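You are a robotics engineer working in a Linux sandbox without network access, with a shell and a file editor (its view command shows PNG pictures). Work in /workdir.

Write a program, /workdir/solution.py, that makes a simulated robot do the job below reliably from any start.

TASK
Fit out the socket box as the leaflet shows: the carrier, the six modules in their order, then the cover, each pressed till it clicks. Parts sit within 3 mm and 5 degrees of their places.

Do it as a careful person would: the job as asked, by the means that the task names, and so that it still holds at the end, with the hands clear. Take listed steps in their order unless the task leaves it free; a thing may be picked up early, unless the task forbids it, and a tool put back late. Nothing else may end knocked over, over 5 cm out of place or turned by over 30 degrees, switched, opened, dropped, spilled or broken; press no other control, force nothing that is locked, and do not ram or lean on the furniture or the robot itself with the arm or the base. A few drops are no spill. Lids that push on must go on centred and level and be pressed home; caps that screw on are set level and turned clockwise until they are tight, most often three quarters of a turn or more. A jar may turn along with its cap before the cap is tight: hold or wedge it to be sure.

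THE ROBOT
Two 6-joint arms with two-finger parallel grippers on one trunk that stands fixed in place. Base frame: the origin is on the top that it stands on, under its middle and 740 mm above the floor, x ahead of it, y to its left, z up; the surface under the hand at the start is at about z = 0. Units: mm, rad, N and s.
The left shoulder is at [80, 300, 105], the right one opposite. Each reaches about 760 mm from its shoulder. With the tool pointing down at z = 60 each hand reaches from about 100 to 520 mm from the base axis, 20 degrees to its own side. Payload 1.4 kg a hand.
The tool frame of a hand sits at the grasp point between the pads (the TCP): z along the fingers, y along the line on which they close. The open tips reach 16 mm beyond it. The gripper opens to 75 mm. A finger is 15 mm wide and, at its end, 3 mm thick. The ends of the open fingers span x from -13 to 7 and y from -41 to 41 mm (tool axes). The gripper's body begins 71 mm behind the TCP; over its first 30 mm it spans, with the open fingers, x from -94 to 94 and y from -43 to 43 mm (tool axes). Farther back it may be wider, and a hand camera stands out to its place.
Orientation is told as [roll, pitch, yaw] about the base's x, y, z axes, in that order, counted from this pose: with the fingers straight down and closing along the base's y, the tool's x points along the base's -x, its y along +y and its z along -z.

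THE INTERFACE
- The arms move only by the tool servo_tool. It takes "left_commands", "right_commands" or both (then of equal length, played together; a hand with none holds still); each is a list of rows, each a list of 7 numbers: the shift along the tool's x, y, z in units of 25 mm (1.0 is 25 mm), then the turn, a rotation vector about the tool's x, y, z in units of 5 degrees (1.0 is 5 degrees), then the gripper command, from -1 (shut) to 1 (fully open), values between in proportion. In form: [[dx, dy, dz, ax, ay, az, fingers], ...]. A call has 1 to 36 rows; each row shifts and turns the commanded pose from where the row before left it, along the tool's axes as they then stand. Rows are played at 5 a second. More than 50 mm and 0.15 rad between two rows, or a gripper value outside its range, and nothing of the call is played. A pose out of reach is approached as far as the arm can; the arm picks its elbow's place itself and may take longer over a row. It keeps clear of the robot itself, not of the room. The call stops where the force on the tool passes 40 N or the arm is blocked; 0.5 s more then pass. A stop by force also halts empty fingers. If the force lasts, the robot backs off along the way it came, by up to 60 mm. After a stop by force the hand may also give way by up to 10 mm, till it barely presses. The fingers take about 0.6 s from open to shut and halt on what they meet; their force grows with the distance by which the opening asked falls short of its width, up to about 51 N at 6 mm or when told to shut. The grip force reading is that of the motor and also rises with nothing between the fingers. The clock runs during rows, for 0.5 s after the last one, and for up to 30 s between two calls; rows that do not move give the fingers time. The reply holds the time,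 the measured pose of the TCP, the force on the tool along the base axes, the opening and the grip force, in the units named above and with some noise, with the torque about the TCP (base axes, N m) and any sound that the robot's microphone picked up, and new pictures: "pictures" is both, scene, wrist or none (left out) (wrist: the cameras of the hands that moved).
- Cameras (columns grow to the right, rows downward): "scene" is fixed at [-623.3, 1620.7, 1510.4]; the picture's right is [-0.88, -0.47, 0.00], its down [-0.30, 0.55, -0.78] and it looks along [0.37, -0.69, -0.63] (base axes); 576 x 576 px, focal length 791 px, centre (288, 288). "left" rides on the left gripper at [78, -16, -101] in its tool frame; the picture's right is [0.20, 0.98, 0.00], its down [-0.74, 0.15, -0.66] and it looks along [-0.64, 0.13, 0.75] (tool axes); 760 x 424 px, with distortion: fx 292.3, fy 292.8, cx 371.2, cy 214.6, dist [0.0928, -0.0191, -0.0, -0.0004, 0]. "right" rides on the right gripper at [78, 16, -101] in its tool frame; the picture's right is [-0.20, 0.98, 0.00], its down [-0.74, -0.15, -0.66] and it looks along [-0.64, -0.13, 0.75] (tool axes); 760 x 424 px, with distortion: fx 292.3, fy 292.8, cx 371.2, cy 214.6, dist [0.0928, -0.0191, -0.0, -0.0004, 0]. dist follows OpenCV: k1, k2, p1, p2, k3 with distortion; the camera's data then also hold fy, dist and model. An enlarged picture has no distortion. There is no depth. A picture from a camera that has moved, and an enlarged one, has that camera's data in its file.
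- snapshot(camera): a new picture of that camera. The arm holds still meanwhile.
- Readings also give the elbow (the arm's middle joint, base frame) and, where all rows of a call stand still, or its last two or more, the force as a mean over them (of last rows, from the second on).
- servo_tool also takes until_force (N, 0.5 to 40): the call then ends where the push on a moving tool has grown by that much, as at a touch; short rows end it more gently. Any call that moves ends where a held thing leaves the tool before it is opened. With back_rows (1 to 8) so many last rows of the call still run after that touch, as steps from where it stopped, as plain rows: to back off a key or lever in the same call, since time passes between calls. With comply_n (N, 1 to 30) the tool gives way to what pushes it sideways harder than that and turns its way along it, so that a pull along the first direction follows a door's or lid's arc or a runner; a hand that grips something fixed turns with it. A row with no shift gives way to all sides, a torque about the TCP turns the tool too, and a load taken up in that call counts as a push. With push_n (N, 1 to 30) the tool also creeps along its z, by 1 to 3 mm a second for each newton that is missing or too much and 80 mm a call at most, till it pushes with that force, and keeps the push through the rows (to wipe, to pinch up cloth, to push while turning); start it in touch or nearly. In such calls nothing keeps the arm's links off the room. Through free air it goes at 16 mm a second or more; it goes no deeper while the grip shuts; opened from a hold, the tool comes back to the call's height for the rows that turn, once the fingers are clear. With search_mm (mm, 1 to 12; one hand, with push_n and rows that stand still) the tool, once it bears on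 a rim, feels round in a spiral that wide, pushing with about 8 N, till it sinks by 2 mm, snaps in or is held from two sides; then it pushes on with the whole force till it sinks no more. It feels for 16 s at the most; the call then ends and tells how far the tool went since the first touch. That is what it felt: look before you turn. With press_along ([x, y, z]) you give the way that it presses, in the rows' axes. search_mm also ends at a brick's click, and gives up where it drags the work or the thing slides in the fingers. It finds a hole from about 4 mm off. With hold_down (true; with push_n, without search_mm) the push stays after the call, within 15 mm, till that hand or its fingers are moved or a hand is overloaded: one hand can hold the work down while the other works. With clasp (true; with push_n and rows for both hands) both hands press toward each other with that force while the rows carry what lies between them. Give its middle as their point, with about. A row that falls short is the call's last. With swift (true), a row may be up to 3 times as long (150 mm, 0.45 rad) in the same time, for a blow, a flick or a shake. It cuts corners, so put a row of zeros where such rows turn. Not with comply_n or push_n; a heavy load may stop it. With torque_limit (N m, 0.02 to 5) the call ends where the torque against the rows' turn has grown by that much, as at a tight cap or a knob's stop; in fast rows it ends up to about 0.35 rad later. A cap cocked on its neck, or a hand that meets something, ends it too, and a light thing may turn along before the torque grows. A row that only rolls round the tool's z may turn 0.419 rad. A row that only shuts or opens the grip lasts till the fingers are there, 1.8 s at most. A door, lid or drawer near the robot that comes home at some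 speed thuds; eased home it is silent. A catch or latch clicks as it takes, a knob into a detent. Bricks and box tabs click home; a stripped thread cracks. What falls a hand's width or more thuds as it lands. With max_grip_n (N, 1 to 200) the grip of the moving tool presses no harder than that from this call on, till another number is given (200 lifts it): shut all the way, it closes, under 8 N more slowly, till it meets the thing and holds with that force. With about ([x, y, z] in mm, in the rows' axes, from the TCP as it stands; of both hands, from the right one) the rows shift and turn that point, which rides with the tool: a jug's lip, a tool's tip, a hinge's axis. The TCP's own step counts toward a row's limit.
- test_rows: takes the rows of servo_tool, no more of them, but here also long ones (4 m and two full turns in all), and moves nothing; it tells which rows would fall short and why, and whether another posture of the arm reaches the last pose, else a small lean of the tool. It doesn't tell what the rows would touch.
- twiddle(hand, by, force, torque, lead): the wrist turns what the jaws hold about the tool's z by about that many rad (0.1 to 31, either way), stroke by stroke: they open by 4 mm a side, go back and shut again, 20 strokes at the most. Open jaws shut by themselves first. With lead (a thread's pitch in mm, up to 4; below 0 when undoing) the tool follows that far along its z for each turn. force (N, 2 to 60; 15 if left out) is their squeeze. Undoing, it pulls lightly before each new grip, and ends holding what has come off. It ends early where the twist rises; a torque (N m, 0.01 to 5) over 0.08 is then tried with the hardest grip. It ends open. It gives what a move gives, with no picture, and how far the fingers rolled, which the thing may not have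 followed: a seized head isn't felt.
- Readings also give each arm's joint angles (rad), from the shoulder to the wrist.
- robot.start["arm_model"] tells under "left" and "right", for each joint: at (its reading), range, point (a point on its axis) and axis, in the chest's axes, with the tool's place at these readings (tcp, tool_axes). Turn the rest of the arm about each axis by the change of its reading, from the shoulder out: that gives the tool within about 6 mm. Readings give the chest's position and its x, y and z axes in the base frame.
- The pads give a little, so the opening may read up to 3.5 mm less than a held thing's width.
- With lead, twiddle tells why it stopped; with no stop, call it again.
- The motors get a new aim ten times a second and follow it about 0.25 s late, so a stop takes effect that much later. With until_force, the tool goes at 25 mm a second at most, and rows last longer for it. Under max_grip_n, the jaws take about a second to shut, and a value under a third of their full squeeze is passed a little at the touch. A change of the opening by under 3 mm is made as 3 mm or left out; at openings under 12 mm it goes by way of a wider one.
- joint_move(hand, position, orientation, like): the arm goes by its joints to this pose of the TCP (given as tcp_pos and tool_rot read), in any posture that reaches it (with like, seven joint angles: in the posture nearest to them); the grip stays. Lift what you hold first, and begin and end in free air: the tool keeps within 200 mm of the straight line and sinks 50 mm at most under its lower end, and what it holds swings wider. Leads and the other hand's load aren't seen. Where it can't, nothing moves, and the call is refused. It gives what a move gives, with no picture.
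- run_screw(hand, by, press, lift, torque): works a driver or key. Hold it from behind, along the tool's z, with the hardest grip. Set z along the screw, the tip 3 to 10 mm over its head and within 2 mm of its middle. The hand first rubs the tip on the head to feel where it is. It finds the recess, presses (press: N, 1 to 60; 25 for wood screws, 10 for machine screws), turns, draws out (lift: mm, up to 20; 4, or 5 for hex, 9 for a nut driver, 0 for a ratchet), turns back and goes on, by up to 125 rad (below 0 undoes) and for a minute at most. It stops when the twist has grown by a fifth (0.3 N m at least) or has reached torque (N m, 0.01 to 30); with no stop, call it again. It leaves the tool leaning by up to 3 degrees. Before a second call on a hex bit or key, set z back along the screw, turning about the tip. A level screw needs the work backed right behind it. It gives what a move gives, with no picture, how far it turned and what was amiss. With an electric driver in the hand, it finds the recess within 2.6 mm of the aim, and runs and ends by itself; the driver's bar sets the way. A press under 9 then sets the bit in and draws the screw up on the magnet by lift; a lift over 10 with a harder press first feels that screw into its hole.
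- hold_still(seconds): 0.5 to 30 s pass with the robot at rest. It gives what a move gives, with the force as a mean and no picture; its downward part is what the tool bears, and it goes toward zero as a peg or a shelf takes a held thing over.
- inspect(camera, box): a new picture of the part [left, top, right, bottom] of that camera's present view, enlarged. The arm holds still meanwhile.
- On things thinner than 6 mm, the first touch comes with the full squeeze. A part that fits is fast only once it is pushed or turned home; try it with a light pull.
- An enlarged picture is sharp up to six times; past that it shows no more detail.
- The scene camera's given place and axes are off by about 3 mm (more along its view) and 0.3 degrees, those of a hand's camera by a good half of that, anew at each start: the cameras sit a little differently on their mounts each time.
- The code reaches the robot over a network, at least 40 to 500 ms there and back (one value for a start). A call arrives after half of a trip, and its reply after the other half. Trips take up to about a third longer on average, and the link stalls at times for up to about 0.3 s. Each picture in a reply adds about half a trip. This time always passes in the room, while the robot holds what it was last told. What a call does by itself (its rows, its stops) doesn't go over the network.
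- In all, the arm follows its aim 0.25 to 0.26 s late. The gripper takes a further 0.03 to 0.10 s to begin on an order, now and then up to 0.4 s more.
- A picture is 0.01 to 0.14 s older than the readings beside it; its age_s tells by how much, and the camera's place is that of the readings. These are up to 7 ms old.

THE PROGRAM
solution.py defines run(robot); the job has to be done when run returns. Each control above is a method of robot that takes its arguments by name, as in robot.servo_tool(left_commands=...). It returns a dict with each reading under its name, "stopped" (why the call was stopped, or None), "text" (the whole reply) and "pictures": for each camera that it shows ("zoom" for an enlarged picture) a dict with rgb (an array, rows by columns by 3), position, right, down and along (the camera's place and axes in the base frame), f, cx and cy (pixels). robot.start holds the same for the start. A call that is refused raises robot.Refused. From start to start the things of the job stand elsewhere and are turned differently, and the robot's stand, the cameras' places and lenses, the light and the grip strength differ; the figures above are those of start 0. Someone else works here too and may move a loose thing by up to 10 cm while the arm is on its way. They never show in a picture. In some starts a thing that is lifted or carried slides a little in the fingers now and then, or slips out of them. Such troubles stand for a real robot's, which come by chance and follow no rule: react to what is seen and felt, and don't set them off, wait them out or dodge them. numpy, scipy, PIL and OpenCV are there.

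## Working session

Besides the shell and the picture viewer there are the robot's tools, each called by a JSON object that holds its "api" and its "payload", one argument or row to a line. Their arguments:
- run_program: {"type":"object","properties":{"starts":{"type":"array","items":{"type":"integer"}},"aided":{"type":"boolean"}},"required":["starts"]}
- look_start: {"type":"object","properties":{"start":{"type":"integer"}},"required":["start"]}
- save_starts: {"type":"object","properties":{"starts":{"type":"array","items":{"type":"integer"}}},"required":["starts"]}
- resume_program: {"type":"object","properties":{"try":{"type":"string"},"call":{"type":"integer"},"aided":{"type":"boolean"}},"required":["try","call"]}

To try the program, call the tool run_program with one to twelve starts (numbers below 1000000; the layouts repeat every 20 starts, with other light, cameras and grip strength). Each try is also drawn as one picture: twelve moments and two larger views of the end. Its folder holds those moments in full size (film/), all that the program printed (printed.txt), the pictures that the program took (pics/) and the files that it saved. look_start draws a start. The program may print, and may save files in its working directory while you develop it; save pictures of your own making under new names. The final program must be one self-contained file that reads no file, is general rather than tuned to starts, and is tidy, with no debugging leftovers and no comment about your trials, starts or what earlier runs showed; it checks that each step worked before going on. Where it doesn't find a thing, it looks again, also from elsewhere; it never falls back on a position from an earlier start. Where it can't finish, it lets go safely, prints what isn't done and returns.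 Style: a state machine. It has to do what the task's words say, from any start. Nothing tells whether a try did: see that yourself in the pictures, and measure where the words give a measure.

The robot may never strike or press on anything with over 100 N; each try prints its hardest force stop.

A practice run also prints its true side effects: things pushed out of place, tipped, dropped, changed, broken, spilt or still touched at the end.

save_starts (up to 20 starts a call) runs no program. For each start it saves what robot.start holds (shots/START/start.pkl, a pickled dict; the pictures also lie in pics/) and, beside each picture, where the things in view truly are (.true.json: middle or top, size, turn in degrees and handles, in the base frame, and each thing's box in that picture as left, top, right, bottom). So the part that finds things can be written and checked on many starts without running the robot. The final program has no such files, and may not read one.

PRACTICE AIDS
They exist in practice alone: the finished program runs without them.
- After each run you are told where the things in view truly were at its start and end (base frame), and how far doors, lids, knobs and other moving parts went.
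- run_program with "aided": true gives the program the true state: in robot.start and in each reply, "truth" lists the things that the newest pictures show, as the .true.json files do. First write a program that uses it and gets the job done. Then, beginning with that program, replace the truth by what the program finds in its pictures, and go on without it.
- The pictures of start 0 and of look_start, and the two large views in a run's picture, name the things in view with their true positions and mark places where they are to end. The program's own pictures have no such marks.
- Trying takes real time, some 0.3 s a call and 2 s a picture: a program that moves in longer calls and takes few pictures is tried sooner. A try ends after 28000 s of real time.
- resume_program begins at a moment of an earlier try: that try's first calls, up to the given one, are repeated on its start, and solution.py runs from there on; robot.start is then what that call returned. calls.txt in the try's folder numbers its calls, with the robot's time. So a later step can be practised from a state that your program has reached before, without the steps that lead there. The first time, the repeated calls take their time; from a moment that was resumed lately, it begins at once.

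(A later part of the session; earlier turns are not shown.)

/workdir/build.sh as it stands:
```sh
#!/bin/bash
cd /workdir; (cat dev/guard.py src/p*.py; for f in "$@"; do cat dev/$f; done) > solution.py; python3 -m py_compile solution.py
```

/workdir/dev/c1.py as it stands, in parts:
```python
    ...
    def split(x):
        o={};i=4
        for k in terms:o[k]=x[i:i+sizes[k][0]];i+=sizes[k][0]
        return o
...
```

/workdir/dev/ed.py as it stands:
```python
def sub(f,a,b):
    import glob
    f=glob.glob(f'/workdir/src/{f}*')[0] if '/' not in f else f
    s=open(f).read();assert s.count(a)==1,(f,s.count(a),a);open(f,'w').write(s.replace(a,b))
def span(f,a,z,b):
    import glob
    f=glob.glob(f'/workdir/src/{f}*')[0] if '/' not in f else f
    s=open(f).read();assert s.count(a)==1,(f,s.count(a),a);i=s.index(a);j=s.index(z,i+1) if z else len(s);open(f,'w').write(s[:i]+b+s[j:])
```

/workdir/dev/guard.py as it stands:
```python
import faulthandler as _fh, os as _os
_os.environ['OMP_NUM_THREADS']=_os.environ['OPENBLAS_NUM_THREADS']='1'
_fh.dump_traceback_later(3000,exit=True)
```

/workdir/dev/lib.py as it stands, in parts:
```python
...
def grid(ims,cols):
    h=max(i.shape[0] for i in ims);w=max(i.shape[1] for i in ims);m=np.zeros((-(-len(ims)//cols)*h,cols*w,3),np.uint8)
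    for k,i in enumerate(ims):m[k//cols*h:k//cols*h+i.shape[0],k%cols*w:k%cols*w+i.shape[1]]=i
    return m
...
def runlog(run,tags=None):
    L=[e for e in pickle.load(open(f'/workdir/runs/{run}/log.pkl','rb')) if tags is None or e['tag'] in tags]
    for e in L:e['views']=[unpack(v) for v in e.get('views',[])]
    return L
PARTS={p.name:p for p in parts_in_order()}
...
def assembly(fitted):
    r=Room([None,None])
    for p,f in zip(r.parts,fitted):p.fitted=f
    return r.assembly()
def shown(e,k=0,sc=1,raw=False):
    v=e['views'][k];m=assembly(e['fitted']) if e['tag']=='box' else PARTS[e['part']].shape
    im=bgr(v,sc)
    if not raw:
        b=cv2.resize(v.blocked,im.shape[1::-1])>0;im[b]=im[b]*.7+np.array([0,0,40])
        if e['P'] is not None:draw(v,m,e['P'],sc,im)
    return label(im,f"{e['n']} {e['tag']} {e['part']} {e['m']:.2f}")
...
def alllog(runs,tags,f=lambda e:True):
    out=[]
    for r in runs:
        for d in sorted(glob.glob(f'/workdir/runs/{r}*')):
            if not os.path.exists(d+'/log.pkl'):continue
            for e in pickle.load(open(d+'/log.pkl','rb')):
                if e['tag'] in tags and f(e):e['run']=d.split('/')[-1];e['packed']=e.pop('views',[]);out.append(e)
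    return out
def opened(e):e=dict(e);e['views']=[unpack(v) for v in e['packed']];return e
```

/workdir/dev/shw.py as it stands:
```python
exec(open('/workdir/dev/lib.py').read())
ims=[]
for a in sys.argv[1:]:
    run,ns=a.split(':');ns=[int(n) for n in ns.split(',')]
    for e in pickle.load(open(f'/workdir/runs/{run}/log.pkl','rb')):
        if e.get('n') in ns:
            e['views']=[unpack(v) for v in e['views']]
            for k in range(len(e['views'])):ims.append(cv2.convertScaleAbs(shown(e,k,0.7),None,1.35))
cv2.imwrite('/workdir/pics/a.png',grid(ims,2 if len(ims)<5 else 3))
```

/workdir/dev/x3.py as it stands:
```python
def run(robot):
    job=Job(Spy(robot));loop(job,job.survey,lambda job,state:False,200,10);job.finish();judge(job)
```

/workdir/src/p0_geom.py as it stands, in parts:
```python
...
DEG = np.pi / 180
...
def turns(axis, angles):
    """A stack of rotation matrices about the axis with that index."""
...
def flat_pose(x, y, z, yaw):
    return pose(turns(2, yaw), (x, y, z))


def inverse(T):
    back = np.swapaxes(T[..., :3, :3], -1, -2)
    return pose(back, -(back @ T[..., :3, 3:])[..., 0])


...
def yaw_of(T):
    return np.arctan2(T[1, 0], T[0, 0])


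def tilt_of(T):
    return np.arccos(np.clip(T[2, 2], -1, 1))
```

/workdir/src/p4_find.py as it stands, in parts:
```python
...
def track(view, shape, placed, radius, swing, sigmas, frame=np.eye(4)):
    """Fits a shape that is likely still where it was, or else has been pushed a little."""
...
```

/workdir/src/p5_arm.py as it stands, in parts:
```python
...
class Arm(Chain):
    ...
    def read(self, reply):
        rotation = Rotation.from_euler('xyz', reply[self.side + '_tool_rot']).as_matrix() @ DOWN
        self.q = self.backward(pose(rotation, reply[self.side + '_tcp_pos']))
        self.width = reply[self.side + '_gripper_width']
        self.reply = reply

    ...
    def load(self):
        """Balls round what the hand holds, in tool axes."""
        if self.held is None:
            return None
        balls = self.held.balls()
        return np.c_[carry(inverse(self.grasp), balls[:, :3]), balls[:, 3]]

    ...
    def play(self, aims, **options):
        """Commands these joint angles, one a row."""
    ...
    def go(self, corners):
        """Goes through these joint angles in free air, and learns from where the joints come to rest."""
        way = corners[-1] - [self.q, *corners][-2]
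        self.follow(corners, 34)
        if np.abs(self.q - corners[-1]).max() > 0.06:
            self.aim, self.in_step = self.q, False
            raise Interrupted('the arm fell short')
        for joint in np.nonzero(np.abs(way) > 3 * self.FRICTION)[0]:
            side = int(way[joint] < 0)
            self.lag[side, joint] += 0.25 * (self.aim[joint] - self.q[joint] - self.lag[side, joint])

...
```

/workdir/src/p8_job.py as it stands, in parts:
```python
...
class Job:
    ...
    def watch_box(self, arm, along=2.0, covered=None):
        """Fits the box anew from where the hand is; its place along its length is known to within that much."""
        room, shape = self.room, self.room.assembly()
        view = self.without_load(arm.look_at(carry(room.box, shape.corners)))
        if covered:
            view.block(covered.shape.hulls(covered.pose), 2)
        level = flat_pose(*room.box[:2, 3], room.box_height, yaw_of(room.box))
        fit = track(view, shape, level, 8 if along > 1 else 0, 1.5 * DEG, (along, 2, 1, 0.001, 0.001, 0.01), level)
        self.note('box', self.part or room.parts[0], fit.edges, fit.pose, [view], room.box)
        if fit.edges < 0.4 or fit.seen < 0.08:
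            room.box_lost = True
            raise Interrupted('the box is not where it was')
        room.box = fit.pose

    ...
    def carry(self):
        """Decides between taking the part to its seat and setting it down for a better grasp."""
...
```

View /workdir/pics/a.png

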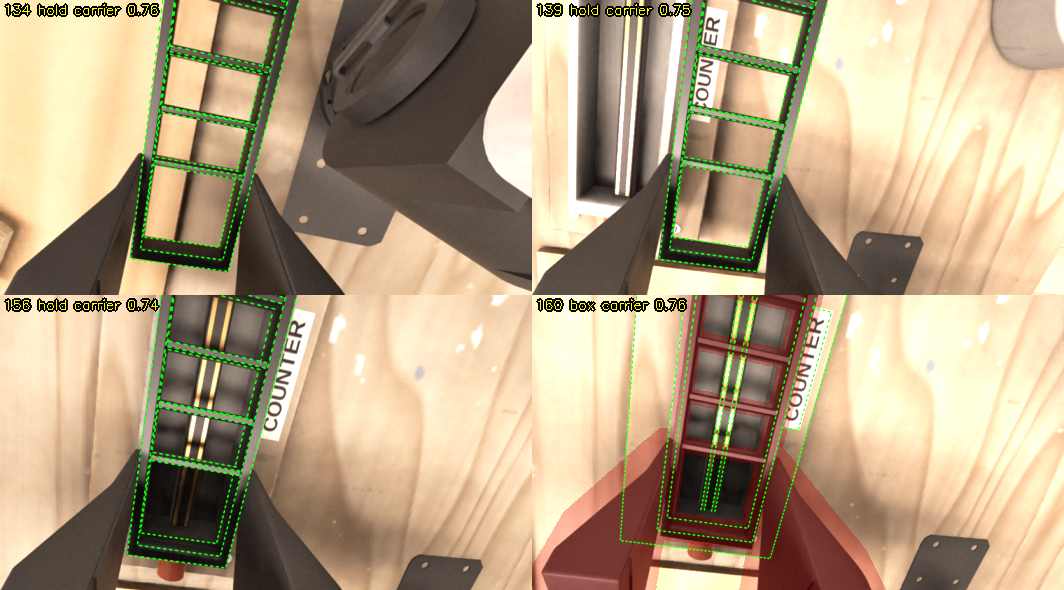

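```bash
cd /workdir && cat > dev/b2.py <<'EOF'
exec(open('/workdir/dev/lib.py').read())
L=alllog(sys.argv[1].split(','),['box','hold'],lambda e:e.get('tool') is not None)
S=(.001,.003,.01);R={}
for b,h in zip(L,L[1:]):
    if not(b['tag']=='box' and h['tag']=='hold' and h['n']==b['n']+1):continue
    p=PARTS[h['part']];t=h['truth'][h['part'].split()[0]];tb=h['truth']['box']
    d=turns(2,-tb['yaw']*DEG)@(np.array(t['centre'])-tb['centre'])+(0,0,29)
    if abs(d[1])>15:continue
    b=opened(b);v=b['views'][0];m=assembly(b['fitted']);level=flat_pose(*b['P'][:2,3],b['P'][2,3],yaw_of(b['P']))
    P=h['P'] if p.frame else h['guess']
    row=[]
    for s in S:
        f=track(v,m,level,0,0,(.2 if p.frame else 2,2,1,s,s,.01),level);X=inverse(f.pose)@P
        ext=np.ptp(carry(X,p.shape.corners)[:,2])-np.ptp(t['foot_top_z'])
        row.append(np.r_[carry(X,p.shape.centre)-d,ext if p.frame else tilt_of(X)/DEG-t['tilt'],f.edges,tilt_of(f.pose)/DEG])
    R.setdefault((h['run'],'frame' if p.frame else 'module'),[]).append(row)
for k,r in R.items():
    r=np.array(r);print(k,len(r),*[np.r_[np.sqrt((r[:,i,:4]**2).mean(0)),r[:,i,4:].mean(0)] for i in range(len(S))])
EOF
(python3 dev/b2.py 020_start9,020_start4 > /tmp/o1 &  python3 dev/b2.py 020_start8,020_start10 > /tmp/o2; wait; cat /tmp/o1 /tmp/o2)
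```

```text
('020_start9', 'frame') 9 [0.83 0.3  1.29 3.66 0.74 0.03] [0.85 0.24 1.41 3.65 0.74 0.19] [0.9  0.24 1.52 3.72 0.74 0.38]
('020_start9', 'module') 21 [0.96 0.7  1.24 1.12 0.63 0.04] [0.98 0.56 1.11 1.14 0.64 0.23] [0.97 0.45 1.04 1.11 0.64 0.43]
('020_start4', 'frame') 6 [1.43 0.28 0.93 0.54 0.67 0.03] [1.46 0.33 0.97 0.41 0.68 0.16] [1.82 0.38 0.96 1.72 0.69 0.56]
('020_start4', 'module') 21 [0.73 0.4  0.9  0.67 0.65 0.05] [0.74 0.43 0.96 0.69 0.65 0.18] [0.75 0.48 1.02 0.68 0.66 0.27]
('020_start8', 'frame') 6 [0.98 0.29 1.05 0.44 0.65 0.02] [1.03 0.29 1.03 0.68 0.65 0.14] [1.17 0.31 0.99 0.8  0.66 0.37]
('020_start8', 'module') 18 [0.84 0.4  1.64 0.51 0.64 0.05] [0.81 0.38 1.42 0.6  0.65 0.23] [0.82 0.41 1.29 0.67 0.66 0.41]
('020_start10', 'frame') 6 [1.77 0.9  1.85 0.53 0.63 0.04] [1.76 0.84 1.83 0.65 0.64 0.2 ] [1.82 0.79 1.69 1.16 0.66 0.53]
('020_start10', 'module') 18 [0.76 0.59 1.1  0.52 0.65 0.03] [0.78 0.58 1.15 0.54 0.66 0.17] [0.76 0.63 1.11 0.46 0.66 0.34]
```

```bash
cd /workdir && cat > dev/b3.py <<'EOF'
exec(open('/workdir/dev/lib.py').read())
np.set_printoptions(precision=1,suppress=True,linewidth=190)
L=alllog(sys.argv[1].split(','),['box','hold'],lambda e:e.get('tool') is not None);R={}
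for b,h in zip(L,L[1:]):
    if not(b['tag']=='box' and h['tag']=='hold' and h['n']==b['n']+1):continue
    p=PARTS[h['part']];t=h['truth'][h['part'].split()[0]];tb=h['truth']['box']
    d=turns(2,-tb['yaw']*DEG)@(np.array(t['centre'])-tb['centre'])+(0,0,29)
    P=h['P'] if p.frame else h['guess'];X=inverse(b['P'])@P
    e=carry(X,p.shape.centre)-d;s=np.sign((inverse(b['P'])@h['tool'])[0,0]);e[:2]*=s
    ext=np.ptp(carry(X,p.shape.corners)[:,2])-np.ptp(t['foot_top_z'])
    R.setdefault((h['part'].split()[0],h['run'][4:],abs(d[1])>15),[]).append(np.r_[e,ext])
for n in PARTS:
    n=n.split()[0]
    for side in(False,True):
        r=[np.mean(v,0) for k,v in R.items() if k[0]==n and k[2]==side]
        if r:print(n,'side' if side else 'over','mean',np.mean(r,0),'sd',np.std(r,0),*(r if n in('carrier','cover') and not side else []))
EOF
python3 dev/b3.py 018,019,020
```

```text
carrier over mean [-0.2 -0.1  0.6 -0.7] sd [0.8 0.3 0.9 1.2] [-0.7  0.  -0.1 -0.5] [ 0.9  0.   1.1 -1.3] [ 0.1 -0.   0.7 -0.7] [ 0.3  0.3 -0.3 -0.1] [-1.2 -0.1 -0.3 -0.3] [-0.2 -0.6 -0.8  0.1] [-0.1 -0.1  0.7 -0.3] [ 1.2 -0.3  2.6  0.1] [-1.3 -0.6  0.7 -0.1] [-0.4  0.3  0.7 -0.4] [-0.8 -0.1  1.3 -4.4]
carrier side mean [ 0.3 -0.2  1.  -1.1] sd [0.2 0.2 0.6 2.2]
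white over mean [ 0.3 -0.   0.2 -0.6] sd [0.3 0.5 0.4 0.4]
white side mean [-0.1  0.4  0.3 -0.4] sd [0.5 0.5 1.4 0.5]
black over mean [-0.5  0.  -1.6 -0.6] sd [0.5 0.5 1.2 0.5]
black side mean [-0.2  0.4 -0.8 -0.3] sd [0.3 0.4 0.4 0.6]
yellow over mean [-0.1  0.  -0.7 -0.5] sd [0.4 0.3 0.5 0.4]
yellow side mean [-0.3  0.3 -0.8 -0.5] sd [0.1 0.8 0.3 0.6]
green over mean [-0.4  0.1 -1.2 -0.9] sd [0.3 0.4 0.6 0.3]
green side mean [-0.9  0.2 -1.4 -0.6] sd [0.2 0.5 0.3 0.2]
blue over mean [-0.3  0.  -0.7 -0.2] sd [0.5 0.4 0.7 0.5]
blue side mean [-0.6  0.1 -0.9  0.3] sd [0.3 0.6 0.8 0.4]
red over mean [ 0.3 -0.2  0.2 -0.5] sd [0.5 0.4 0.6 0.4]
red side mean [ 0.3 -0.1 -0.4 -0.2] sd [0.5 0.5 0.7 0.3]
cover over mean [-0.6 -0.2 -1.  -0.7] sd [1.  0.3 0.5 0.4] [-1.   0.  -1.  -0.5] [-0.2  0.1 -1.4 -0.8] [ 1.3  0.  -0.  -1.4] [-0.6  0.2 -1.  -0.1] [-1.7 -0.1 -1.3 -0.8] [-0.4 -0.5 -0.8 -0.7] [-0.7 -0.3 -1.2 -0.8] [-0.2 -0.2 -0.4 -1. ] [-2.7 -1.  -1.8  0.2] [-1.1 -0.1 -0.9 -0.5] [ 0.7 -0.3 -0.8 -0.9]
cover side mean [-0.6 -0.1 -0.4  0.1] sd [1.2 0.4 0.4 0.7]
```

```bash
cd /workdir && cat > /tmp/e.py <<'EOF'
exec(open('/workdir/dev/ed.py').read())
sub('p5','''        if np.abs(self.q - corners[-1]).max() > 0.06:
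            self.aim''','''        if np.abs(self.q - corners[-1]).max() > 0.04:
            self.play([self.aim] * 2)
        if np.abs(self.q - corners[-1]).max() > 0.08:
            self.aim''')
sub('p8','(along, 2, 1, 0.001, 0.001, 0.01)','(along, 2, 1, 0.002, 0.002, 0.01)')
EOF
python3 /tmp/e.py; ./build.sh hooks.py x3.py
```

```text
(no output)
```

{"api": "run_program", "payload": {
  "starts": [11,12,13,14,15,16,17,18,19],
  "aided": true
}}

```text
start 11: the program ran to its end; ended at 1808 s after 879 calls; force stops 0; side effects: none; picture: runs/021_start11/film.png
truly, at the start (base frame, mm): socket box middle [283.0, 165.0, 29.0], turned -172.0 degrees; carrier frame middle [279.0, 538.0, 16.0], turned -85.0 degrees; white power socket middle [329.0, -166.0, 28.0], turned -4.0 degrees; yellow charger module middle [229.0, -154.0, 20.0], turned -55.0 degrees; blue dimmer module middle [397.0, -130.0, 20.0], turned -10.0 degrees; red power socket middle [417.0, -15.0, 28.0], turned -33.0 degrees; cover frame middle [398.0, 602.0, 17.0], turned -81.0 degrees; socket strip leaflet middle [576.0, 210.0, 133.0], turned -87.0 degrees; socket cover board middle [318.0, 502.0, 5.0], turned -80.0 degrees; socket module board middle [323.0, -70.0, 5.0], turned -95.0 degrees
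truly, at the end (base frame, mm): socket box middle [283.0, 165.0, 29.0], turned -172.0 degrees; carrier frame middle [283.0, 165.0, 59.0], turned 8.0 degrees; white power socket middle [352.0, 175.0, 61.0], turned -173.0 degrees; black rocker module middle [318.0, 170.0, 62.0], turned 8.0 degrees; yellow charger module middle [294.0, 167.0, 62.0], turned 7.0 degrees; green pilot light middle [271.0, 164.0, 62.0], turned 8.0 degrees; blue dimmer module middle [248.0, 161.0, 64.0], turned 8.0 degrees; red power socket middle [213.0, 156.0, 61.0], turned -172.0 degrees; cover frame middle [283.0, 165.0, 68.0], turned 8.0 degrees; socket cover board middle [318.0, 502.0, 5.0], turned -80.0 degrees
135 approach the box is not where it was
183 approach the box is not where it was
231 approach the box is not where it was
413 pick the black rocker is not where it was
731 approach stopped in row 8 (left hand): the held thing left the tool; the commanded pose is now the 
All parts are fitted.
JUDGE ok 11111111 states {'survey': 1, 'pick': 17, 'approach': 12, 'search': 5, 'set_down': 7, 'tap': 1}

start 12: the program ran to its end; ended at 1855 s after 1022 calls; force stops 0; side effects: none; picture: runs/021_start12/film.png
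truly, at the start (base frame, mm): socket box middle [294.0, 161.0, 29.0], turned -175.0 degrees; carrier frame middle [219.0, 474.0, 14.0], turned 97.0 degrees; white power socket middle [449.0, -149.0, 25.0], turned -177.0 degrees; black rocker module middle [328.0, 32.0, 20.0], turned -120.0 degrees; yellow charger module middle [267.0, -188.0, 18.0], turned -82.0 degrees; green pilot light middle [426.0, -26.0, 20.0], turned -129.0 degrees; blue dimmer module middle [259.0, -122.0, 20.0], turned -118.0 degrees; red power socket middle [288.0, -68.0, 28.0], turned -92.0 degrees; cover frame middle [391.0, 621.0, 19.0], turned -43.0 degrees; socket strip leaflet middle [571.0, 262.0, 133.0], turned -88.0 degrees; socket module board middle [338.0, -73.0, 5.0], turned -92.0 degrees; socket cover board middle [321.0, 543.0, 5.0], turned -86.0 degrees
truly, at the end (base frame, mm): socket box middle [294.0, 161.0, 29.0], turned -175.0 degrees; carrier frame middle [294.0, 161.0, 59.0], turned -175.0 degrees; white power socket middle [364.0, 167.0, 61.0], turned 5.0 degrees; black rocker module middle [329.0, 164.0, 62.0], turned 5.0 degrees; yellow charger module middle [306.0, 162.0, 61.0], turned 5.0 degrees; green pilot light middle [282.0, 160.0, 62.0], turned 5.0 degrees; blue dimmer module middle [259.0, -122.0, 20.0], turned -118.0 degrees; red power socket middle [306.0, -60.0, 28.0], turned -102.0 degrees; cover frame middle [391.0, 621.0, 19.0], turned -43.0 degrees; socket cover board middle [321.0, 543.0, 5.0], turned -86.0 degrees
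568 pick the blue dimmer is not where it was
617 pick the blue dimmer is not where it was
665 pick the blue dimmer is not where it was
720 pick the blue dimmer is not where it was
765 pick the blue dimmer is not where it was
814 pick the blue dimmer is not where it was
862 pick the blue dimmer is not where it was
916 pick the blue dimmer is not where it was
966 pick the blue dimmer is not where it was
1020 pick the blue dimmer is not where it was
Not fitted: blue dimmer, red socket, cover.
JUDGE ['blue dimmer [ 24.3 278.9] -35.0 yaw 57.0 tilt 85', 'red socket [-62.7 221.2] -33.0 yaw 73.0 tilt 0', 'cover [-136.7 -449.8] -49.0 yaw -48.0 tilt 0'] 11111000 states {'survey': 1, 'pick': 33, 'approach': 5, 'tap': 4, 'set_down': 6, 'search': 9}

start 13: the program ran to its end; ended at 1794 s after 995 calls; force stops 1, the hardest at 40 N; side effects: none; picture: runs/021_start13/film.png
truly, at the start (base frame, mm): socket box middle [257.0, 17.0, 29.0], turned -143.0 degrees; carrier frame middle [286.0, 380.0, 16.0], turned -103.0 degrees; white power socket middle [406.0, -174.0, 28.0], turned 47.0 degrees; black rocker module middle [248.0, -217.0, 20.0], turned -145.0 degrees; yellow charger module middle [376.0, -333.0, 20.0], turned 142.0 degrees; green pilot light middle [383.0, -250.0, 20.0], turned 39.0 degrees; blue dimmer module middle [452.0, -250.0, 16.0], turned 2.0 degrees; red power socket middle [279.0, -290.0, 28.0], turned 73.0 degrees; cover frame middle [416.0, 378.0, 19.0], turned -77.0 degrees; socket module board middle [336.0, -270.0, 5.0], turned -88.0 degrees; socket cover board middle [315.0, 319.0, 5.0], turned -93.0 degrees; socket strip leaflet middle [578.0, 11.0, 133.0], turned -88.0 degrees
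truly, at the end (base frame, mm): socket box middle [257.0, 16.0, 29.0], turned -143.0 degrees; carrier frame middle [257.0, 16.0, 59.0], turned -143.0 degrees; white power socket middle [313.0, 59.0, 61.0], turned -143.0 degrees; black rocker module middle [285.0, 38.0, 62.0], turned -143.0 degrees; yellow charger module middle [266.0, 24.0, 61.0], turned 37.0 degrees; green pilot light middle [247.0, 10.0, 62.0], turned 37.0 degrees; blue dimmer module middle [229.0, -5.0, 64.0], turned 37.0 degrees; red power socket middle [201.0, -26.0, 61.0], turned -143.0 degrees; cover frame middle [257.0, 16.0, 68.0], turned 37.0 degrees; socket cover board middle [315.0, 319.0, 5.0], turned -93.0 degrees; socket module board middle [336.0, -270.0, 5.0], turned -88.0 degrees
644 lower the black rocker did not go in
The press ended early: stopped in row 3 (right hand): the force on the tool passed its limit at 40 N (the readings are from after the stop); the commanded pose is now the measured one
All parts are fitted.
JUDGE ok 11111111 states {'survey': 1, 'pick': 28, 'approach': 9, 'set_down': 20}

start 14: the program ran to its end; ended at 999 s after 587 calls; force stops 0; side effects: none; picture: runs/021_start14/film.png
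truly, at the start (base frame, mm): socket box middle [211.0, 62.0, 29.0], turned -34.0 degrees; carrier frame middle [209.0, 408.0, 16.0], turned -88.0 degrees; white power socket middle [300.0, -309.0, 28.0], turned -106.0 degrees; black rocker module middle [274.0, -142.0, 20.0], turned 13.0 degrees; yellow charger module middle [216.0, -342.0, 18.0], turned -88.0 degrees; green pilot light middle [381.0, -182.0, 20.0], turned -23.0 degrees; blue dimmer module middle [383.0, -257.0, 20.0], turned -69.0 degrees; red power socket middle [211.0, -218.0, 28.0], turned -129.0 degrees; cover frame middle [366.0, 434.0, 19.0], turned -20.0 degrees; socket module board middle [284.0, -226.0, 5.0], turned -88.0 degrees; socket cover board middle [264.0, 381.0, 5.0], turned -85.0 degrees; socket strip leaflet middle [527.0, 72.0, 133.0], turned -88.0 degrees
truly, at the end (base frame, mm): socket box middle [211.0, 62.0, 29.0], turned -34.0 degrees; carrier frame middle [211.0, 62.0, 59.0], turned 146.0 degrees; green pilot light middle [221.0, 56.0, 62.0], turned 146.0 degrees; blue dimmer module middle [241.0, 43.0, 64.0], turned 146.0 degrees; red power socket middle [269.0, 23.0, 61.0], turned 146.0 degrees; cover frame middle [366.0, 434.0, 19.0], turned -20.0 degrees; socket cover board middle [264.0, 381.0, 5.0], turned -85.0 degrees; socket module board middle [284.0, -226.0, 5.0], turned -88.0 degrees
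585 choose the cover is out of reach
585 choose the cover is out of reach
585 choose the cover is out of reach
585 choose the cover is out of reach
585 choose the cover is out of reach
585 choose the cover is out of reach
585 choose the cover is out of reach
585 choose the cover is out of reach
585 choose the cover is out of reach
585 choose the cover is out of reach
Not fitted: cover.
JUDGE ['cover [-79.5 395.1] -49.0 yaw 14.0 tilt 0'] 11111110 states {'survey': 1, 'pick': 12, 'approach': 7, 'set_down': 4}

start 15: the program ran to its end; ended at 1424 s after 887 calls; force stops 0; side effects: none; picture: runs/021_start15/film.png
truly, at the start (base frame, mm): socket box middle [227.0, 11.0, 29.0], turned 176.0 degrees; carrier frame middle [183.0, 283.0, 16.0], turned 86.0 degrees; white power socket middle [318.0, -376.0, 28.0], turned 34.0 degrees; black rocker module middle [238.0, -180.0, 20.0], turned -89.0 degrees; yellow charger module middle [263.0, -272.0, 20.0], turned -45.0 degrees; green pilot light middle [322.0, -163.0, 18.0], turned 103.0 degrees; blue dimmer module middle [384.0, -268.0, 18.0], turned -14.0 degrees; red power socket middle [197.0, -298.0, 28.0], turned -171.0 degrees; cover frame middle [389.0, 345.0, 18.0], turned 171.0 degrees; socket cover board middle [273.0, 293.0, 5.0], turned -88.0 degrees; socket module board middle [278.0, -280.0, 5.0], turned -91.0 degrees; socket strip leaflet middle [527.0, -1.0, 133.0], turned -91.0 degrees
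truly, at the end (base frame, mm): socket box middle [227.0, 11.0, 29.0], turned 176.0 degrees; carrier frame middle [227.0, 11.0, 59.0], turned 176.0 degrees; white power socket middle [296.0, 5.0, 61.0], turned -5.0 degrees; black rocker module middle [262.0, 8.0, 62.0], turned -4.0 degrees; yellow charger module middle [238.0, 10.0, 61.0], turned -5.0 degrees; green pilot light middle [215.0, 11.0, 62.0], turned -5.0 degrees; blue dimmer module middle [192.0, 14.0, 64.0], turned -4.0 degrees; red power socket middle [157.0, 16.0, 61.0], turned 176.0 degrees; cover frame middle [227.0, 11.0, 68.0], turned 176.0 degrees; socket cover board middle [273.0, 293.0, 5.0], turned -88.0 degrees; socket module board middle [278.0, -280.0, 5.0], turned -91.0 degrees
204 lower the carrier did not go in
737 lower the blue dimmer did not go in
All parts are fitted.
JUDGE ok 11111111 states {'survey': 1, 'pick': 15, 'approach': 10, 'set_down': 7}

start 16: the program ran to its end; ended at 1528 s after 782 calls; force stops 0; side effects: none; picture: runs/021_start16/film.png
truly, at the start (base frame, mm): socket box middle [308.0, -22.0, 29.0], turned -7.0 degrees; carrier frame middle [247.0, 263.0, 16.0], turned 94.0 degrees; white power socket middle [442.0, -327.0, 25.0], turned -60.0 degrees; black rocker module middle [427.0, -395.0, 20.0], turned 126.0 degrees; yellow charger module middle [345.0, -305.0, 20.0], turned 38.0 degrees; green pilot light middle [408.0, -230.0, 20.0], turned 25.0 degrees; blue dimmer module middle [321.0, -195.0, 16.0], turned 90.0 degrees; red power socket middle [251.0, -315.0, 28.0], turned 22.0 degrees; cover frame middle [361.0, 255.0, 19.0], turned 113.0 degrees; socket module board middle [330.0, -320.0, 5.0], turned -90.0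 degrees; socket cover board middle [314.0, 212.0, 5.0], turned -85.0 degrees; socket strip leaflet middle [572.0, 33.0, 133.0], turned -89.0 degrees
truly, at the end (base frame, mm): socket box middle [308.0, -22.0, 29.0], turned -7.0 degrees; carrier frame middle [308.0, -22.0, 59.0], turned -7.0 degrees; white power socket middle [238.0, -13.0, 61.0], turned 172.0 degrees; black rocker module middle [273.0, -17.0, 62.0], turned 172.0 degrees; yellow charger module middle [296.0, -20.0, 61.0], turned 173.0 degrees; green pilot light middle [319.0, -23.0, 62.0], turned 173.0 degrees; blue dimmer module middle [343.0, -27.0, 64.0], turned 173.0 degrees; red power socket middle [377.0, -31.0, 61.0], turned -7.0 degrees; cover frame middle [308.0, -22.0, 68.0], turned -7.0 degrees; socket module board middle [330.0, -320.0, 5.0], turned -90.0 degrees; socket cover board middle [314.0, 212.0, 5.0], turned -85.0 degrees
144 pick stopped in row 8 (left hand): the held thing left the tool; the commanded pose is now the 
667 lower the blue dimmer did not go in
All parts are fitted.
JUDGE ok 11111111 states {'survey': 1, 'pick': 19, 'search': 1, 'approach': 9, 'set_down': 9}

start 17: the program ran to its end; ended at 1835 s after 1141 calls; force stops 0; side effects: none; picture: runs/021_start17/film.png
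truly, at the start (base frame, mm): socket box middle [262.0, -22.0, 29.0], turned -95.0 degrees; carrier frame middle [326.0, 217.0, 16.0], turned 169.0 degrees; white power socket middle [400.0, -391.0, 28.0], turned -139.0 degrees; black rocker module middle [226.0, -246.0, 19.0], turned -169.0 degrees; yellow charger module middle [311.0, -394.0, 20.0], turned -111.0 degrees; green pilot light middle [353.0, -218.0, 20.0], turned 9.0 degrees; blue dimmer module middle [425.0, -255.0, 20.0], turned 97.0 degrees; red power socket middle [212.0, -314.0, 24.0], turned 172.0 degrees; cover frame middle [423.0, 299.0, 19.0], turned 178.0 degrees; socket cover board middle [327.0, 309.0, 5.0], turned -95.0 degrees; socket module board middle [330.0, -320.0, 5.0], turned -90.0 degrees; socket strip leaflet middle [570.0, -47.0, 133.0], turned -90.0 degrees
truly, at the end (base frame, mm): socket box middle [262.0, -22.0, 29.0], turned -95.0 degrees; carrier frame middle [262.0, -22.0, 59.0], turned 85.0 degrees; white power socket middle [268.0, 48.0, 61.0], turned 84.0 degrees; black rocker module middle [265.0, 13.0, 62.0], turned 84.0 degrees; yellow charger module middle [263.0, -10.0, 61.0], turned 85.0 degrees; green pilot light middle [261.0, -33.0, 62.0], turned 85.0 degrees; blue dimmer module middle [258.0, -57.0, 64.0], turned 85.0 degrees; red power socket middle [256.0, -91.0, 61.0], turned -5.0 degrees; cover frame middle [262.0, -22.0, 68.0], turned 85.0 degrees; socket module board middle [330.0, -320.0, 5.0], turned -90.0 degrees; socket cover board middle [327.0, 309.0, 5.0], turned -95.0 degrees
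936 approach stopped in row 7 (right hand): the held thing left the tool; the commanded pose is now the
All parts are fitted.
JUDGE ['red socket [-0.7  0. ] 0.0 yaw -90.0 tilt 0'] 11111111 states {'survey': 1, 'pick': 28, 'approach': 10, 'tap': 3, 'set_down': 15, 'search': 1}

start 18: the program ran to its end; ended at 483 s after 230 calls; force stops 0; side effects: none; picture: runs/021_start18/film.png
truly, at the start (base frame, mm): socket box middle [248.0, 35.0, 29.0], turned 179.0 degrees; carrier frame middle [212.0, 253.0, 16.0], turned 56.0 degrees; white power socket middle [393.0, -270.0, 25.0], turned -93.0 degrees; black rocker module middle [166.0, -291.0, 17.0], turned -180.0 degrees; yellow charger module middle [249.0, -274.0, 20.0], turned 88.0 degrees; green pilot light middle [299.0, -180.0, 20.0], turned 173.0 degrees; blue dimmer module middle [228.0, -161.0, 20.0], turned 93.0 degrees; red power socket middle [340.0, -100.0, 26.0], turned 138.0 degrees; cover frame middle [333.0, 333.0, 19.0], turned -84.0 degrees; socket cover board middle [282.0, 327.0, 5.0], turned -84.0 degrees; socket module board middle [280.0, -220.0, 5.0], turned -90.0 degrees; socket strip leaflet middle [527.0, 103.0, 133.0], turned -91.0 degrees
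truly, at the end (base frame, mm): socket box middle [248.0, 35.0, 29.0], turned 179.0 degrees; carrier frame middle [248.0, 35.0, 59.0], turned 179.0 degrees; white power socket middle [318.0, 33.0, 61.0], turned -1.0 degrees; black rocker module middle [166.0, -291.0, 17.0], turned -180.0 degrees; yellow charger module middle [249.0, -274.0, 20.0], turned 88.0 degrees; green pilot light middle [299.0, -180.0, 20.0], turned 173.0 degrees; red power socket middle [340.0, -100.0, 26.0], turned 138.0 degrees; cover frame middle [333.0, 333.0, 19.0], turned -84.0 degrees; socket cover board middle [282.0, 327.0, 5.0], turned -84.0 degrees; socket module board middle [280.0, -220.0, 5.0], turned -90.0 degrees
228 choose the black rocker is out of reach
228 choose the black rocker is out of reach
228 choose the black rocker is out of reach
228 choose the black rocker is out of reach
228 choose the black rocker is out of reach
228 choose the black rocker is out of reach
228 choose the black rocker is out of reach
228 choose the black rocker is out of reach
228 choose the black rocker is out of reach
228 choose the black rocker is out of reach
Not fitted: black rocker, yellow charger, green pilot light, blue dimmer, red socket, cover.
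JUDGE ['black rocker [111.5 327.4] -44.0 yaw 1.0 tilt 80', 'yellow charger [  5.4 308.9] -35.0 yaw 89.0 tilt 85', 'green pilot light [-66.5 214.1] -35.0 yaw -6.0 tilt 85', 'blue dimmer [-18.7 196.3] -35.0 yaw -86.0 tilt 85', 'red socket [-164.3  133.4] -43.0 yaw -41.0 tilt 16', 'cover [ -79.8 -299.4] -49.0 yaw -83.0 tilt 0'] 11000000 states {'survey': 1, 'pick': 3, 'approach': 2, 'set_down': 1}

start 19: the program ran to its end; ended at 2435 s after 1480 calls; force stops 0; side effects: none; picture: runs/021_start19/film.png
truly, at the start (base frame, mm): socket box middle [289.0, 26.0, 29.0], turned 152.0 degrees; carrier frame middle [221.0, 397.0, 15.0], turned -83.0 degrees; white power socket middle [433.0, -320.0, 28.0], turned 109.0 degrees; black rocker module middle [228.0, -335.0, 17.0], turned -159.0 degrees; yellow charger module middle [298.0, -327.0, 20.0], turned -4.0 degrees; green pilot light middle [283.0, -199.0, 20.0], turned -63.0 degrees; blue dimmer module middle [207.0, -183.0, 16.0], turned -174.0 degrees; red power socket middle [363.0, -215.0, 28.0], turned -47.0 degrees; cover frame middle [438.0, 384.0, 19.0], turned -165.0 degrees; socket cover board middle [329.0, 322.0, 5.0], turned -92.0 degrees; socket module board middle [331.0, -266.0, 5.0], turned -84.0 degrees; socket strip leaflet middle [577.0, 86.0, 133.0], turned -93.0 degrees
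truly, at the end (base frame, mm): socket box middle [289.0, 26.0, 29.0], turned 152.0 degrees; carrier frame middle [289.0, 26.0, 59.0], turned -28.0 degrees; white power socket middle [350.0, -7.0, 61.0], turned 152.0 degrees; black rocker module middle [320.0, 9.0, 62.0], turned -28.0 degrees; yellow charger module middle [299.0, 21.0, 61.0], turned -28.0 degrees; green pilot light middle [278.0, 32.0, 62.0], turned -28.0 degrees; blue dimmer module middle [207.0, -183.0, 16.0], turned -174.0 degrees; red power socket middle [363.0, -215.0, 28.0], turned -47.0 degrees; cover frame middle [438.0, 384.0, 19.0], turned -165.0 degrees; socket cover board middle [329.0, 322.0, 5.0], turned -92.0 degrees; socket module board middle [331.0, -266.0, 5.0], turned -84.0 degrees
Not fitted: green pilot light, blue dimmer, red socket, cover.
JUDGE ['blue dimmer [-61. 223.] -43.0 yaw 34.0 tilt 99', 'red socket [-248.5  178. ] -33.0 yaw -19.0 tilt 0', 'cover [  36.5 -386. ] -49.0 yaw 43.0 tilt 0'] 11110000 states {'survey': 1, 'search': 1, 'pick': 45, 'set_down': 39, 'approach': 5}
```

```bash
cd /workdir && grep -n "blue" runs/021_start12/log.txt | cut -c1-170 | head -14; python3 dev/shw.py 021_start12:568,617 ; python3 - <<'EOF'
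exec(open('/workdir/dev/lib.py').read())
L=[e for e in runlog('021_start12',['study','watch']) if e['part'].startswith('blue')]
ims=[]
for e in L[:4]:
    for k in range(len(e['views'])):ims.append(cv2.convertScaleAbs(shown(e,k,0.7),None,1.3))
cv2.imwrite('/workdir/pics/a.png',grid(ims,3))
EOF
```

```text
12:[108 27] study blue 0.70  [-0.6 -2.1 -0.4] tilt 85/85 yaw -0
321:[562 82] CHOICE blue dimmer left cost 7.6 lean 40 tool tilt 45 seat inf
323:[565 83] watch blue 0.51 [-2.4  1.9 -0.9  0.1  0.7  0.1] [-2.8 -2.2  1.9] tilt 86/85 yaw 1
324:[568 83] watch blue 0.18 [ -3.7 -15.6 -25.  -12.3  -2.5   2.5] [ -0.6 -31.7   3.8] tilt 83/85 yaw 25
325:[568 83] INTERRUPTED the blue dimmer is not where it was
329:[609 87] study blue 0.69  [ 2.2 -2.9 -1.2] tilt 86/85 yaw -4
331:[609 88] CHOICE blue dimmer left cost 7.6 lean 40 tool tilt 46 seat inf
333:[614 89] watch blue 0.47 [  4.9   5.2   0.8 125.8   2.2 125.6] [-1.8  0.6 -6.1] tilt 176/85 yaw 3
335:[614 90] CHOICE blue dimmer left cost 16.6 lean 130 tool tilt 46 seat inf
337:[617 91] watch blue 0.36 [  1.5  -1.3  -9.7   1.5 -89.9   2.4] [-1.8 -1.9  3.5] tilt 86/85 yaw -3
338:[617 91] INTERRUPTED the blue dimmer is not where it was
342:[657 94] study blue 0.74  [-1.1 -1.1 -1. ] tilt 86/85 yaw 4
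344:[657 96] CHOICE blue dimmer left cost 8.0 lean 40 tool tilt 46 seat inf
346:[662 96] watch blue 0.45 [-3.5  0.5 -1.   0.4  0.3 -0.4] [-2.2 -2.1  2.4] tilt 86/85 yaw -1
```

View /workdir/pics/a.png

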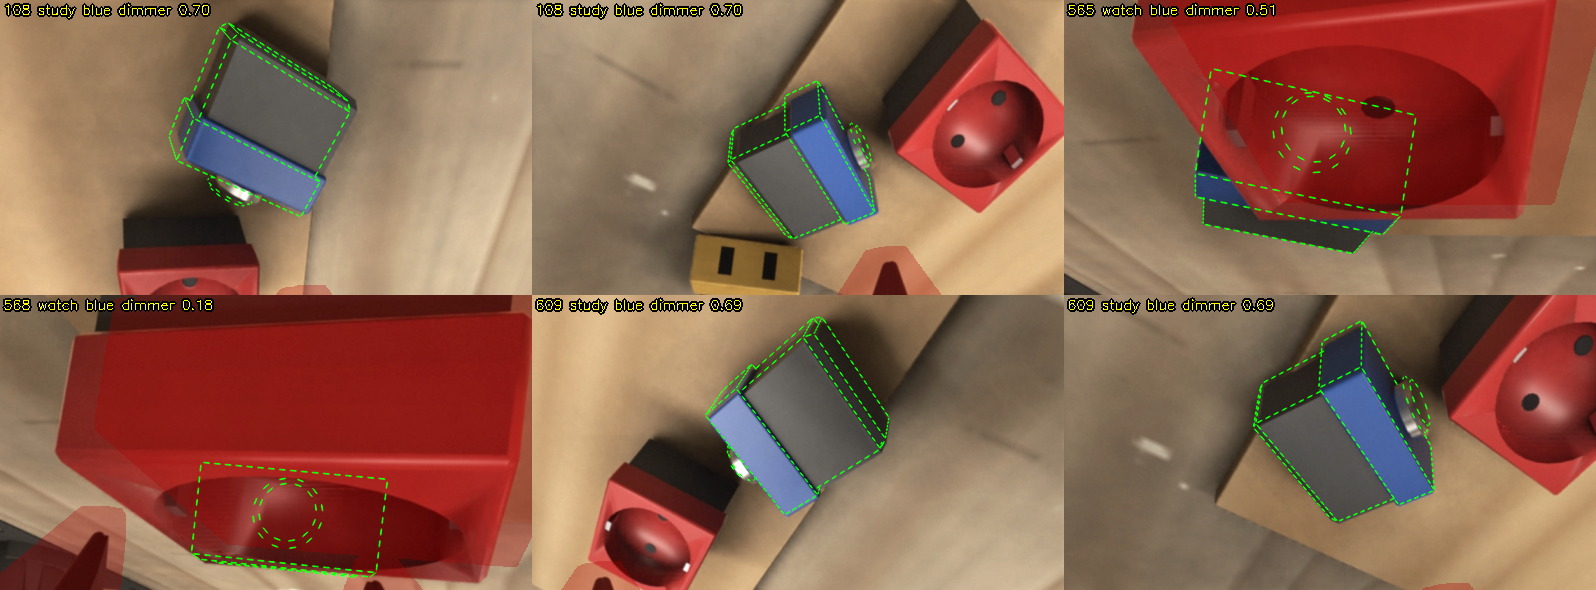

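```bash
cd /workdir && python3 - <<'EOF'
import pickle
last=None
for e in pickle.load(open('/workdir/runs/021_start12/log.pkl','rb')):
    t=e['truth'].get('red')
    if t and t['centre']!=last:print(e.get('n'),e['tag'],e.get('part'),t['centre']);last=t['centre']
EOF
echo; grep -n "CHOICE\|carry \|INTERR" runs/021_start19/log.txt | sed 's/  */ /g' | cut -c1-110 | grep -v "== carry" | sed -n '1,70p'
```

```text
43 box carrier [288.0, -68.0, 28.0]

36:[218 63] CHOICE carrier left cost 6.7 lean 10 tool tilt 10 seat inf
44:[231 64] carry inf 6.074882773441454
49:[239 64] CHOICE carrier left cost 0.7 lean 10 tool tilt 9 seat 0.2788836297259004
82:[280 67] CHOICE white socket right cost 3.5 lean 30 tool tilt 32 seat 1.8128056266087302
118:[349 71] CHOICE black rocker right cost 9.4 lean 60 tool tilt 29 seat inf
126:[361 72] carry inf 7.169563286302782
131:[369 72] CHOICE black rocker left cost 0.9 lean 10 tool tilt 10 seat 0.6326195306063127
163:[420 76] CHOICE yellow charger right cost 13.3 lean 80 tool tilt 5 seat inf
171:[434 76] carry inf 12.650548563655473
176:[442 78] CHOICE yellow charger left cost 7.6 lean 40 tool tilt 46 seat inf
184:[460 79] carry inf 6.023215884721807
189:[469 81] CHOICE yellow charger left cost 6.0 lean 0 tool tilt 2 seat inf
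197:[480 81] carry inf 5.874173612394405
202:[488 83] CHOICE yellow charger left cost 6.0 lean 0 tool tilt 1 seat inf
210:[500 83] carry inf 5.861716584809696
215:[509 84] CHOICE yellow charger left cost 0.7 lean 10 tool tilt 9 seat 0.4902479709664769
247:[550 88] CHOICE green pilot light left cost 8.8 lean 50 tool tilt 36 seat inf
255:[572 89] carry inf 6.654413951196457
260:[581 90] CHOICE green pilot light left cost 3.7 lean 10 tool tilt 4 seat 0.35559075664609086
264:[584 91] CHOICE green pilot light left cost 5.9 lean 0 tool tilt 1 seat inf
272:[601 92] carry inf 5.7360520032986955
277:[609 93] CHOICE green pilot light left cost 5.9 lean 0 tool tilt 1 seat inf
285:[622 94] carry inf 5.734000751015627
290:[630 95] CHOICE green pilot light left cost 5.9 lean 0 tool tilt 1 seat inf
298:[645 96] carry inf 5.73334684047544
303:[653 97] CHOICE green pilot light left cost 5.9 lean 0 tool tilt 1 seat inf
311:[667 97] carry inf 5.736380717275317
316:[675 99] CHOICE green pilot light left cost 5.9 lean 0 tool tilt 1 seat inf
324:[687 99] carry inf 5.729668288240867
329:[695 100] CHOICE green pilot light left cost 5.9 lean 0 tool tilt 1 seat inf
337:[708 101] carry inf 5.727315517186124
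342:[716 102] CHOICE green pilot light left cost 5.9 lean 0 tool tilt 1 seat inf
350:[731 103] carry inf 5.742220159564956
355:[739 104] CHOICE green pilot light left cost 5.9 lean 0 tool tilt 2 seat inf
363:[758 105] carry inf 5.732504297655453
368:[766 106] CHOICE green pilot light left cost 5.9 lean 0 tool tilt 1 seat inf
376:[784 107] carry inf 5.733815596745357
381:[792 108] CHOICE green pilot light left cost 5.9 lean 0 tool tilt 1 seat inf
389:[804 108] carry inf 5.734324514830633
394:[812 110] CHOICE green pilot light left cost 5.9 lean 0 tool tilt 1 seat inf
402:[828 110] carry inf 5.72694886363283
407:[836 111] CHOICE green pilot light left cost 5.9 lean 0 tool tilt 2 seat inf
415:[847 112] carry inf 5.735803369096621
420:[855 113] CHOICE green pilot light left cost 5.9 lean 0 tool tilt 1 seat inf
428:[867 114] carry inf 5.731091768650747
433:[875 115] CHOICE green pilot light left cost 5.9 lean 0 tool tilt 1 seat inf
441:[892 115] carry inf 5.730563498311865
446:[900 117] CHOICE green pilot light left cost 5.9 lean 0 tool tilt 1 seat inf
454:[920 117] carry inf 5.727175205156744
459:[928 119] CHOICE green pilot light left cost 5.9 lean 0 tool tilt 2 seat inf
467:[949 119] carry inf 5.734064540933195
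472:[957 120] CHOICE green pilot light left cost 5.9 lean 0 tool tilt 1 seat inf
480:[975 121] carry inf 5.733692616898253
485:[983 123] CHOICE green pilot light left cost 5.9 lean 0 tool tilt 1 seat inf
493:[997 123] carry inf 5.726417487370376
498:[1005 125] CHOICE green pilot light left cost 5.9 lean 0 tool tilt 1 seat inf
506:[1030 125] carry inf 5.733144151858719
511:[1038 127] CHOICE green pilot light left cost 5.9 lean 0 tool tilt 1 seat inf
519:[1052 127] carry inf 5.725459452335839
524:[1060 129] CHOICE green pilot light left cost 5.9 lean 0 tool tilt 1 seat inf
532:[1080 130] carry inf 5.731068465005999
537:[1088 131] CHOICE green pilot light left cost 5.9 lean 0 tool tilt 1 seat inf
545:[1108 132] carry inf 5.732118054521687
550:[1116 133] CHOICE green pilot light left cost 5.9 lean 0 tool tilt 1 seat inf
558:[1137 134] carry inf 5.731398702386102
563:[1145 135] CHOICE green pilot light left cost 5.9 lean 0 tool tilt 1 seat inf
571:[1162 136] carry inf 5.731837818293675
576:[1170 137] CHOICE green pilot light left cost 5.9 lean 0 tool tilt 1 seat inf
584:[1186 137] carry inf 5.723579001823384
589:[1194 139] CHOICE green pilot light left cost 5.9 lean 0 tool tilt 1 seat inf
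```

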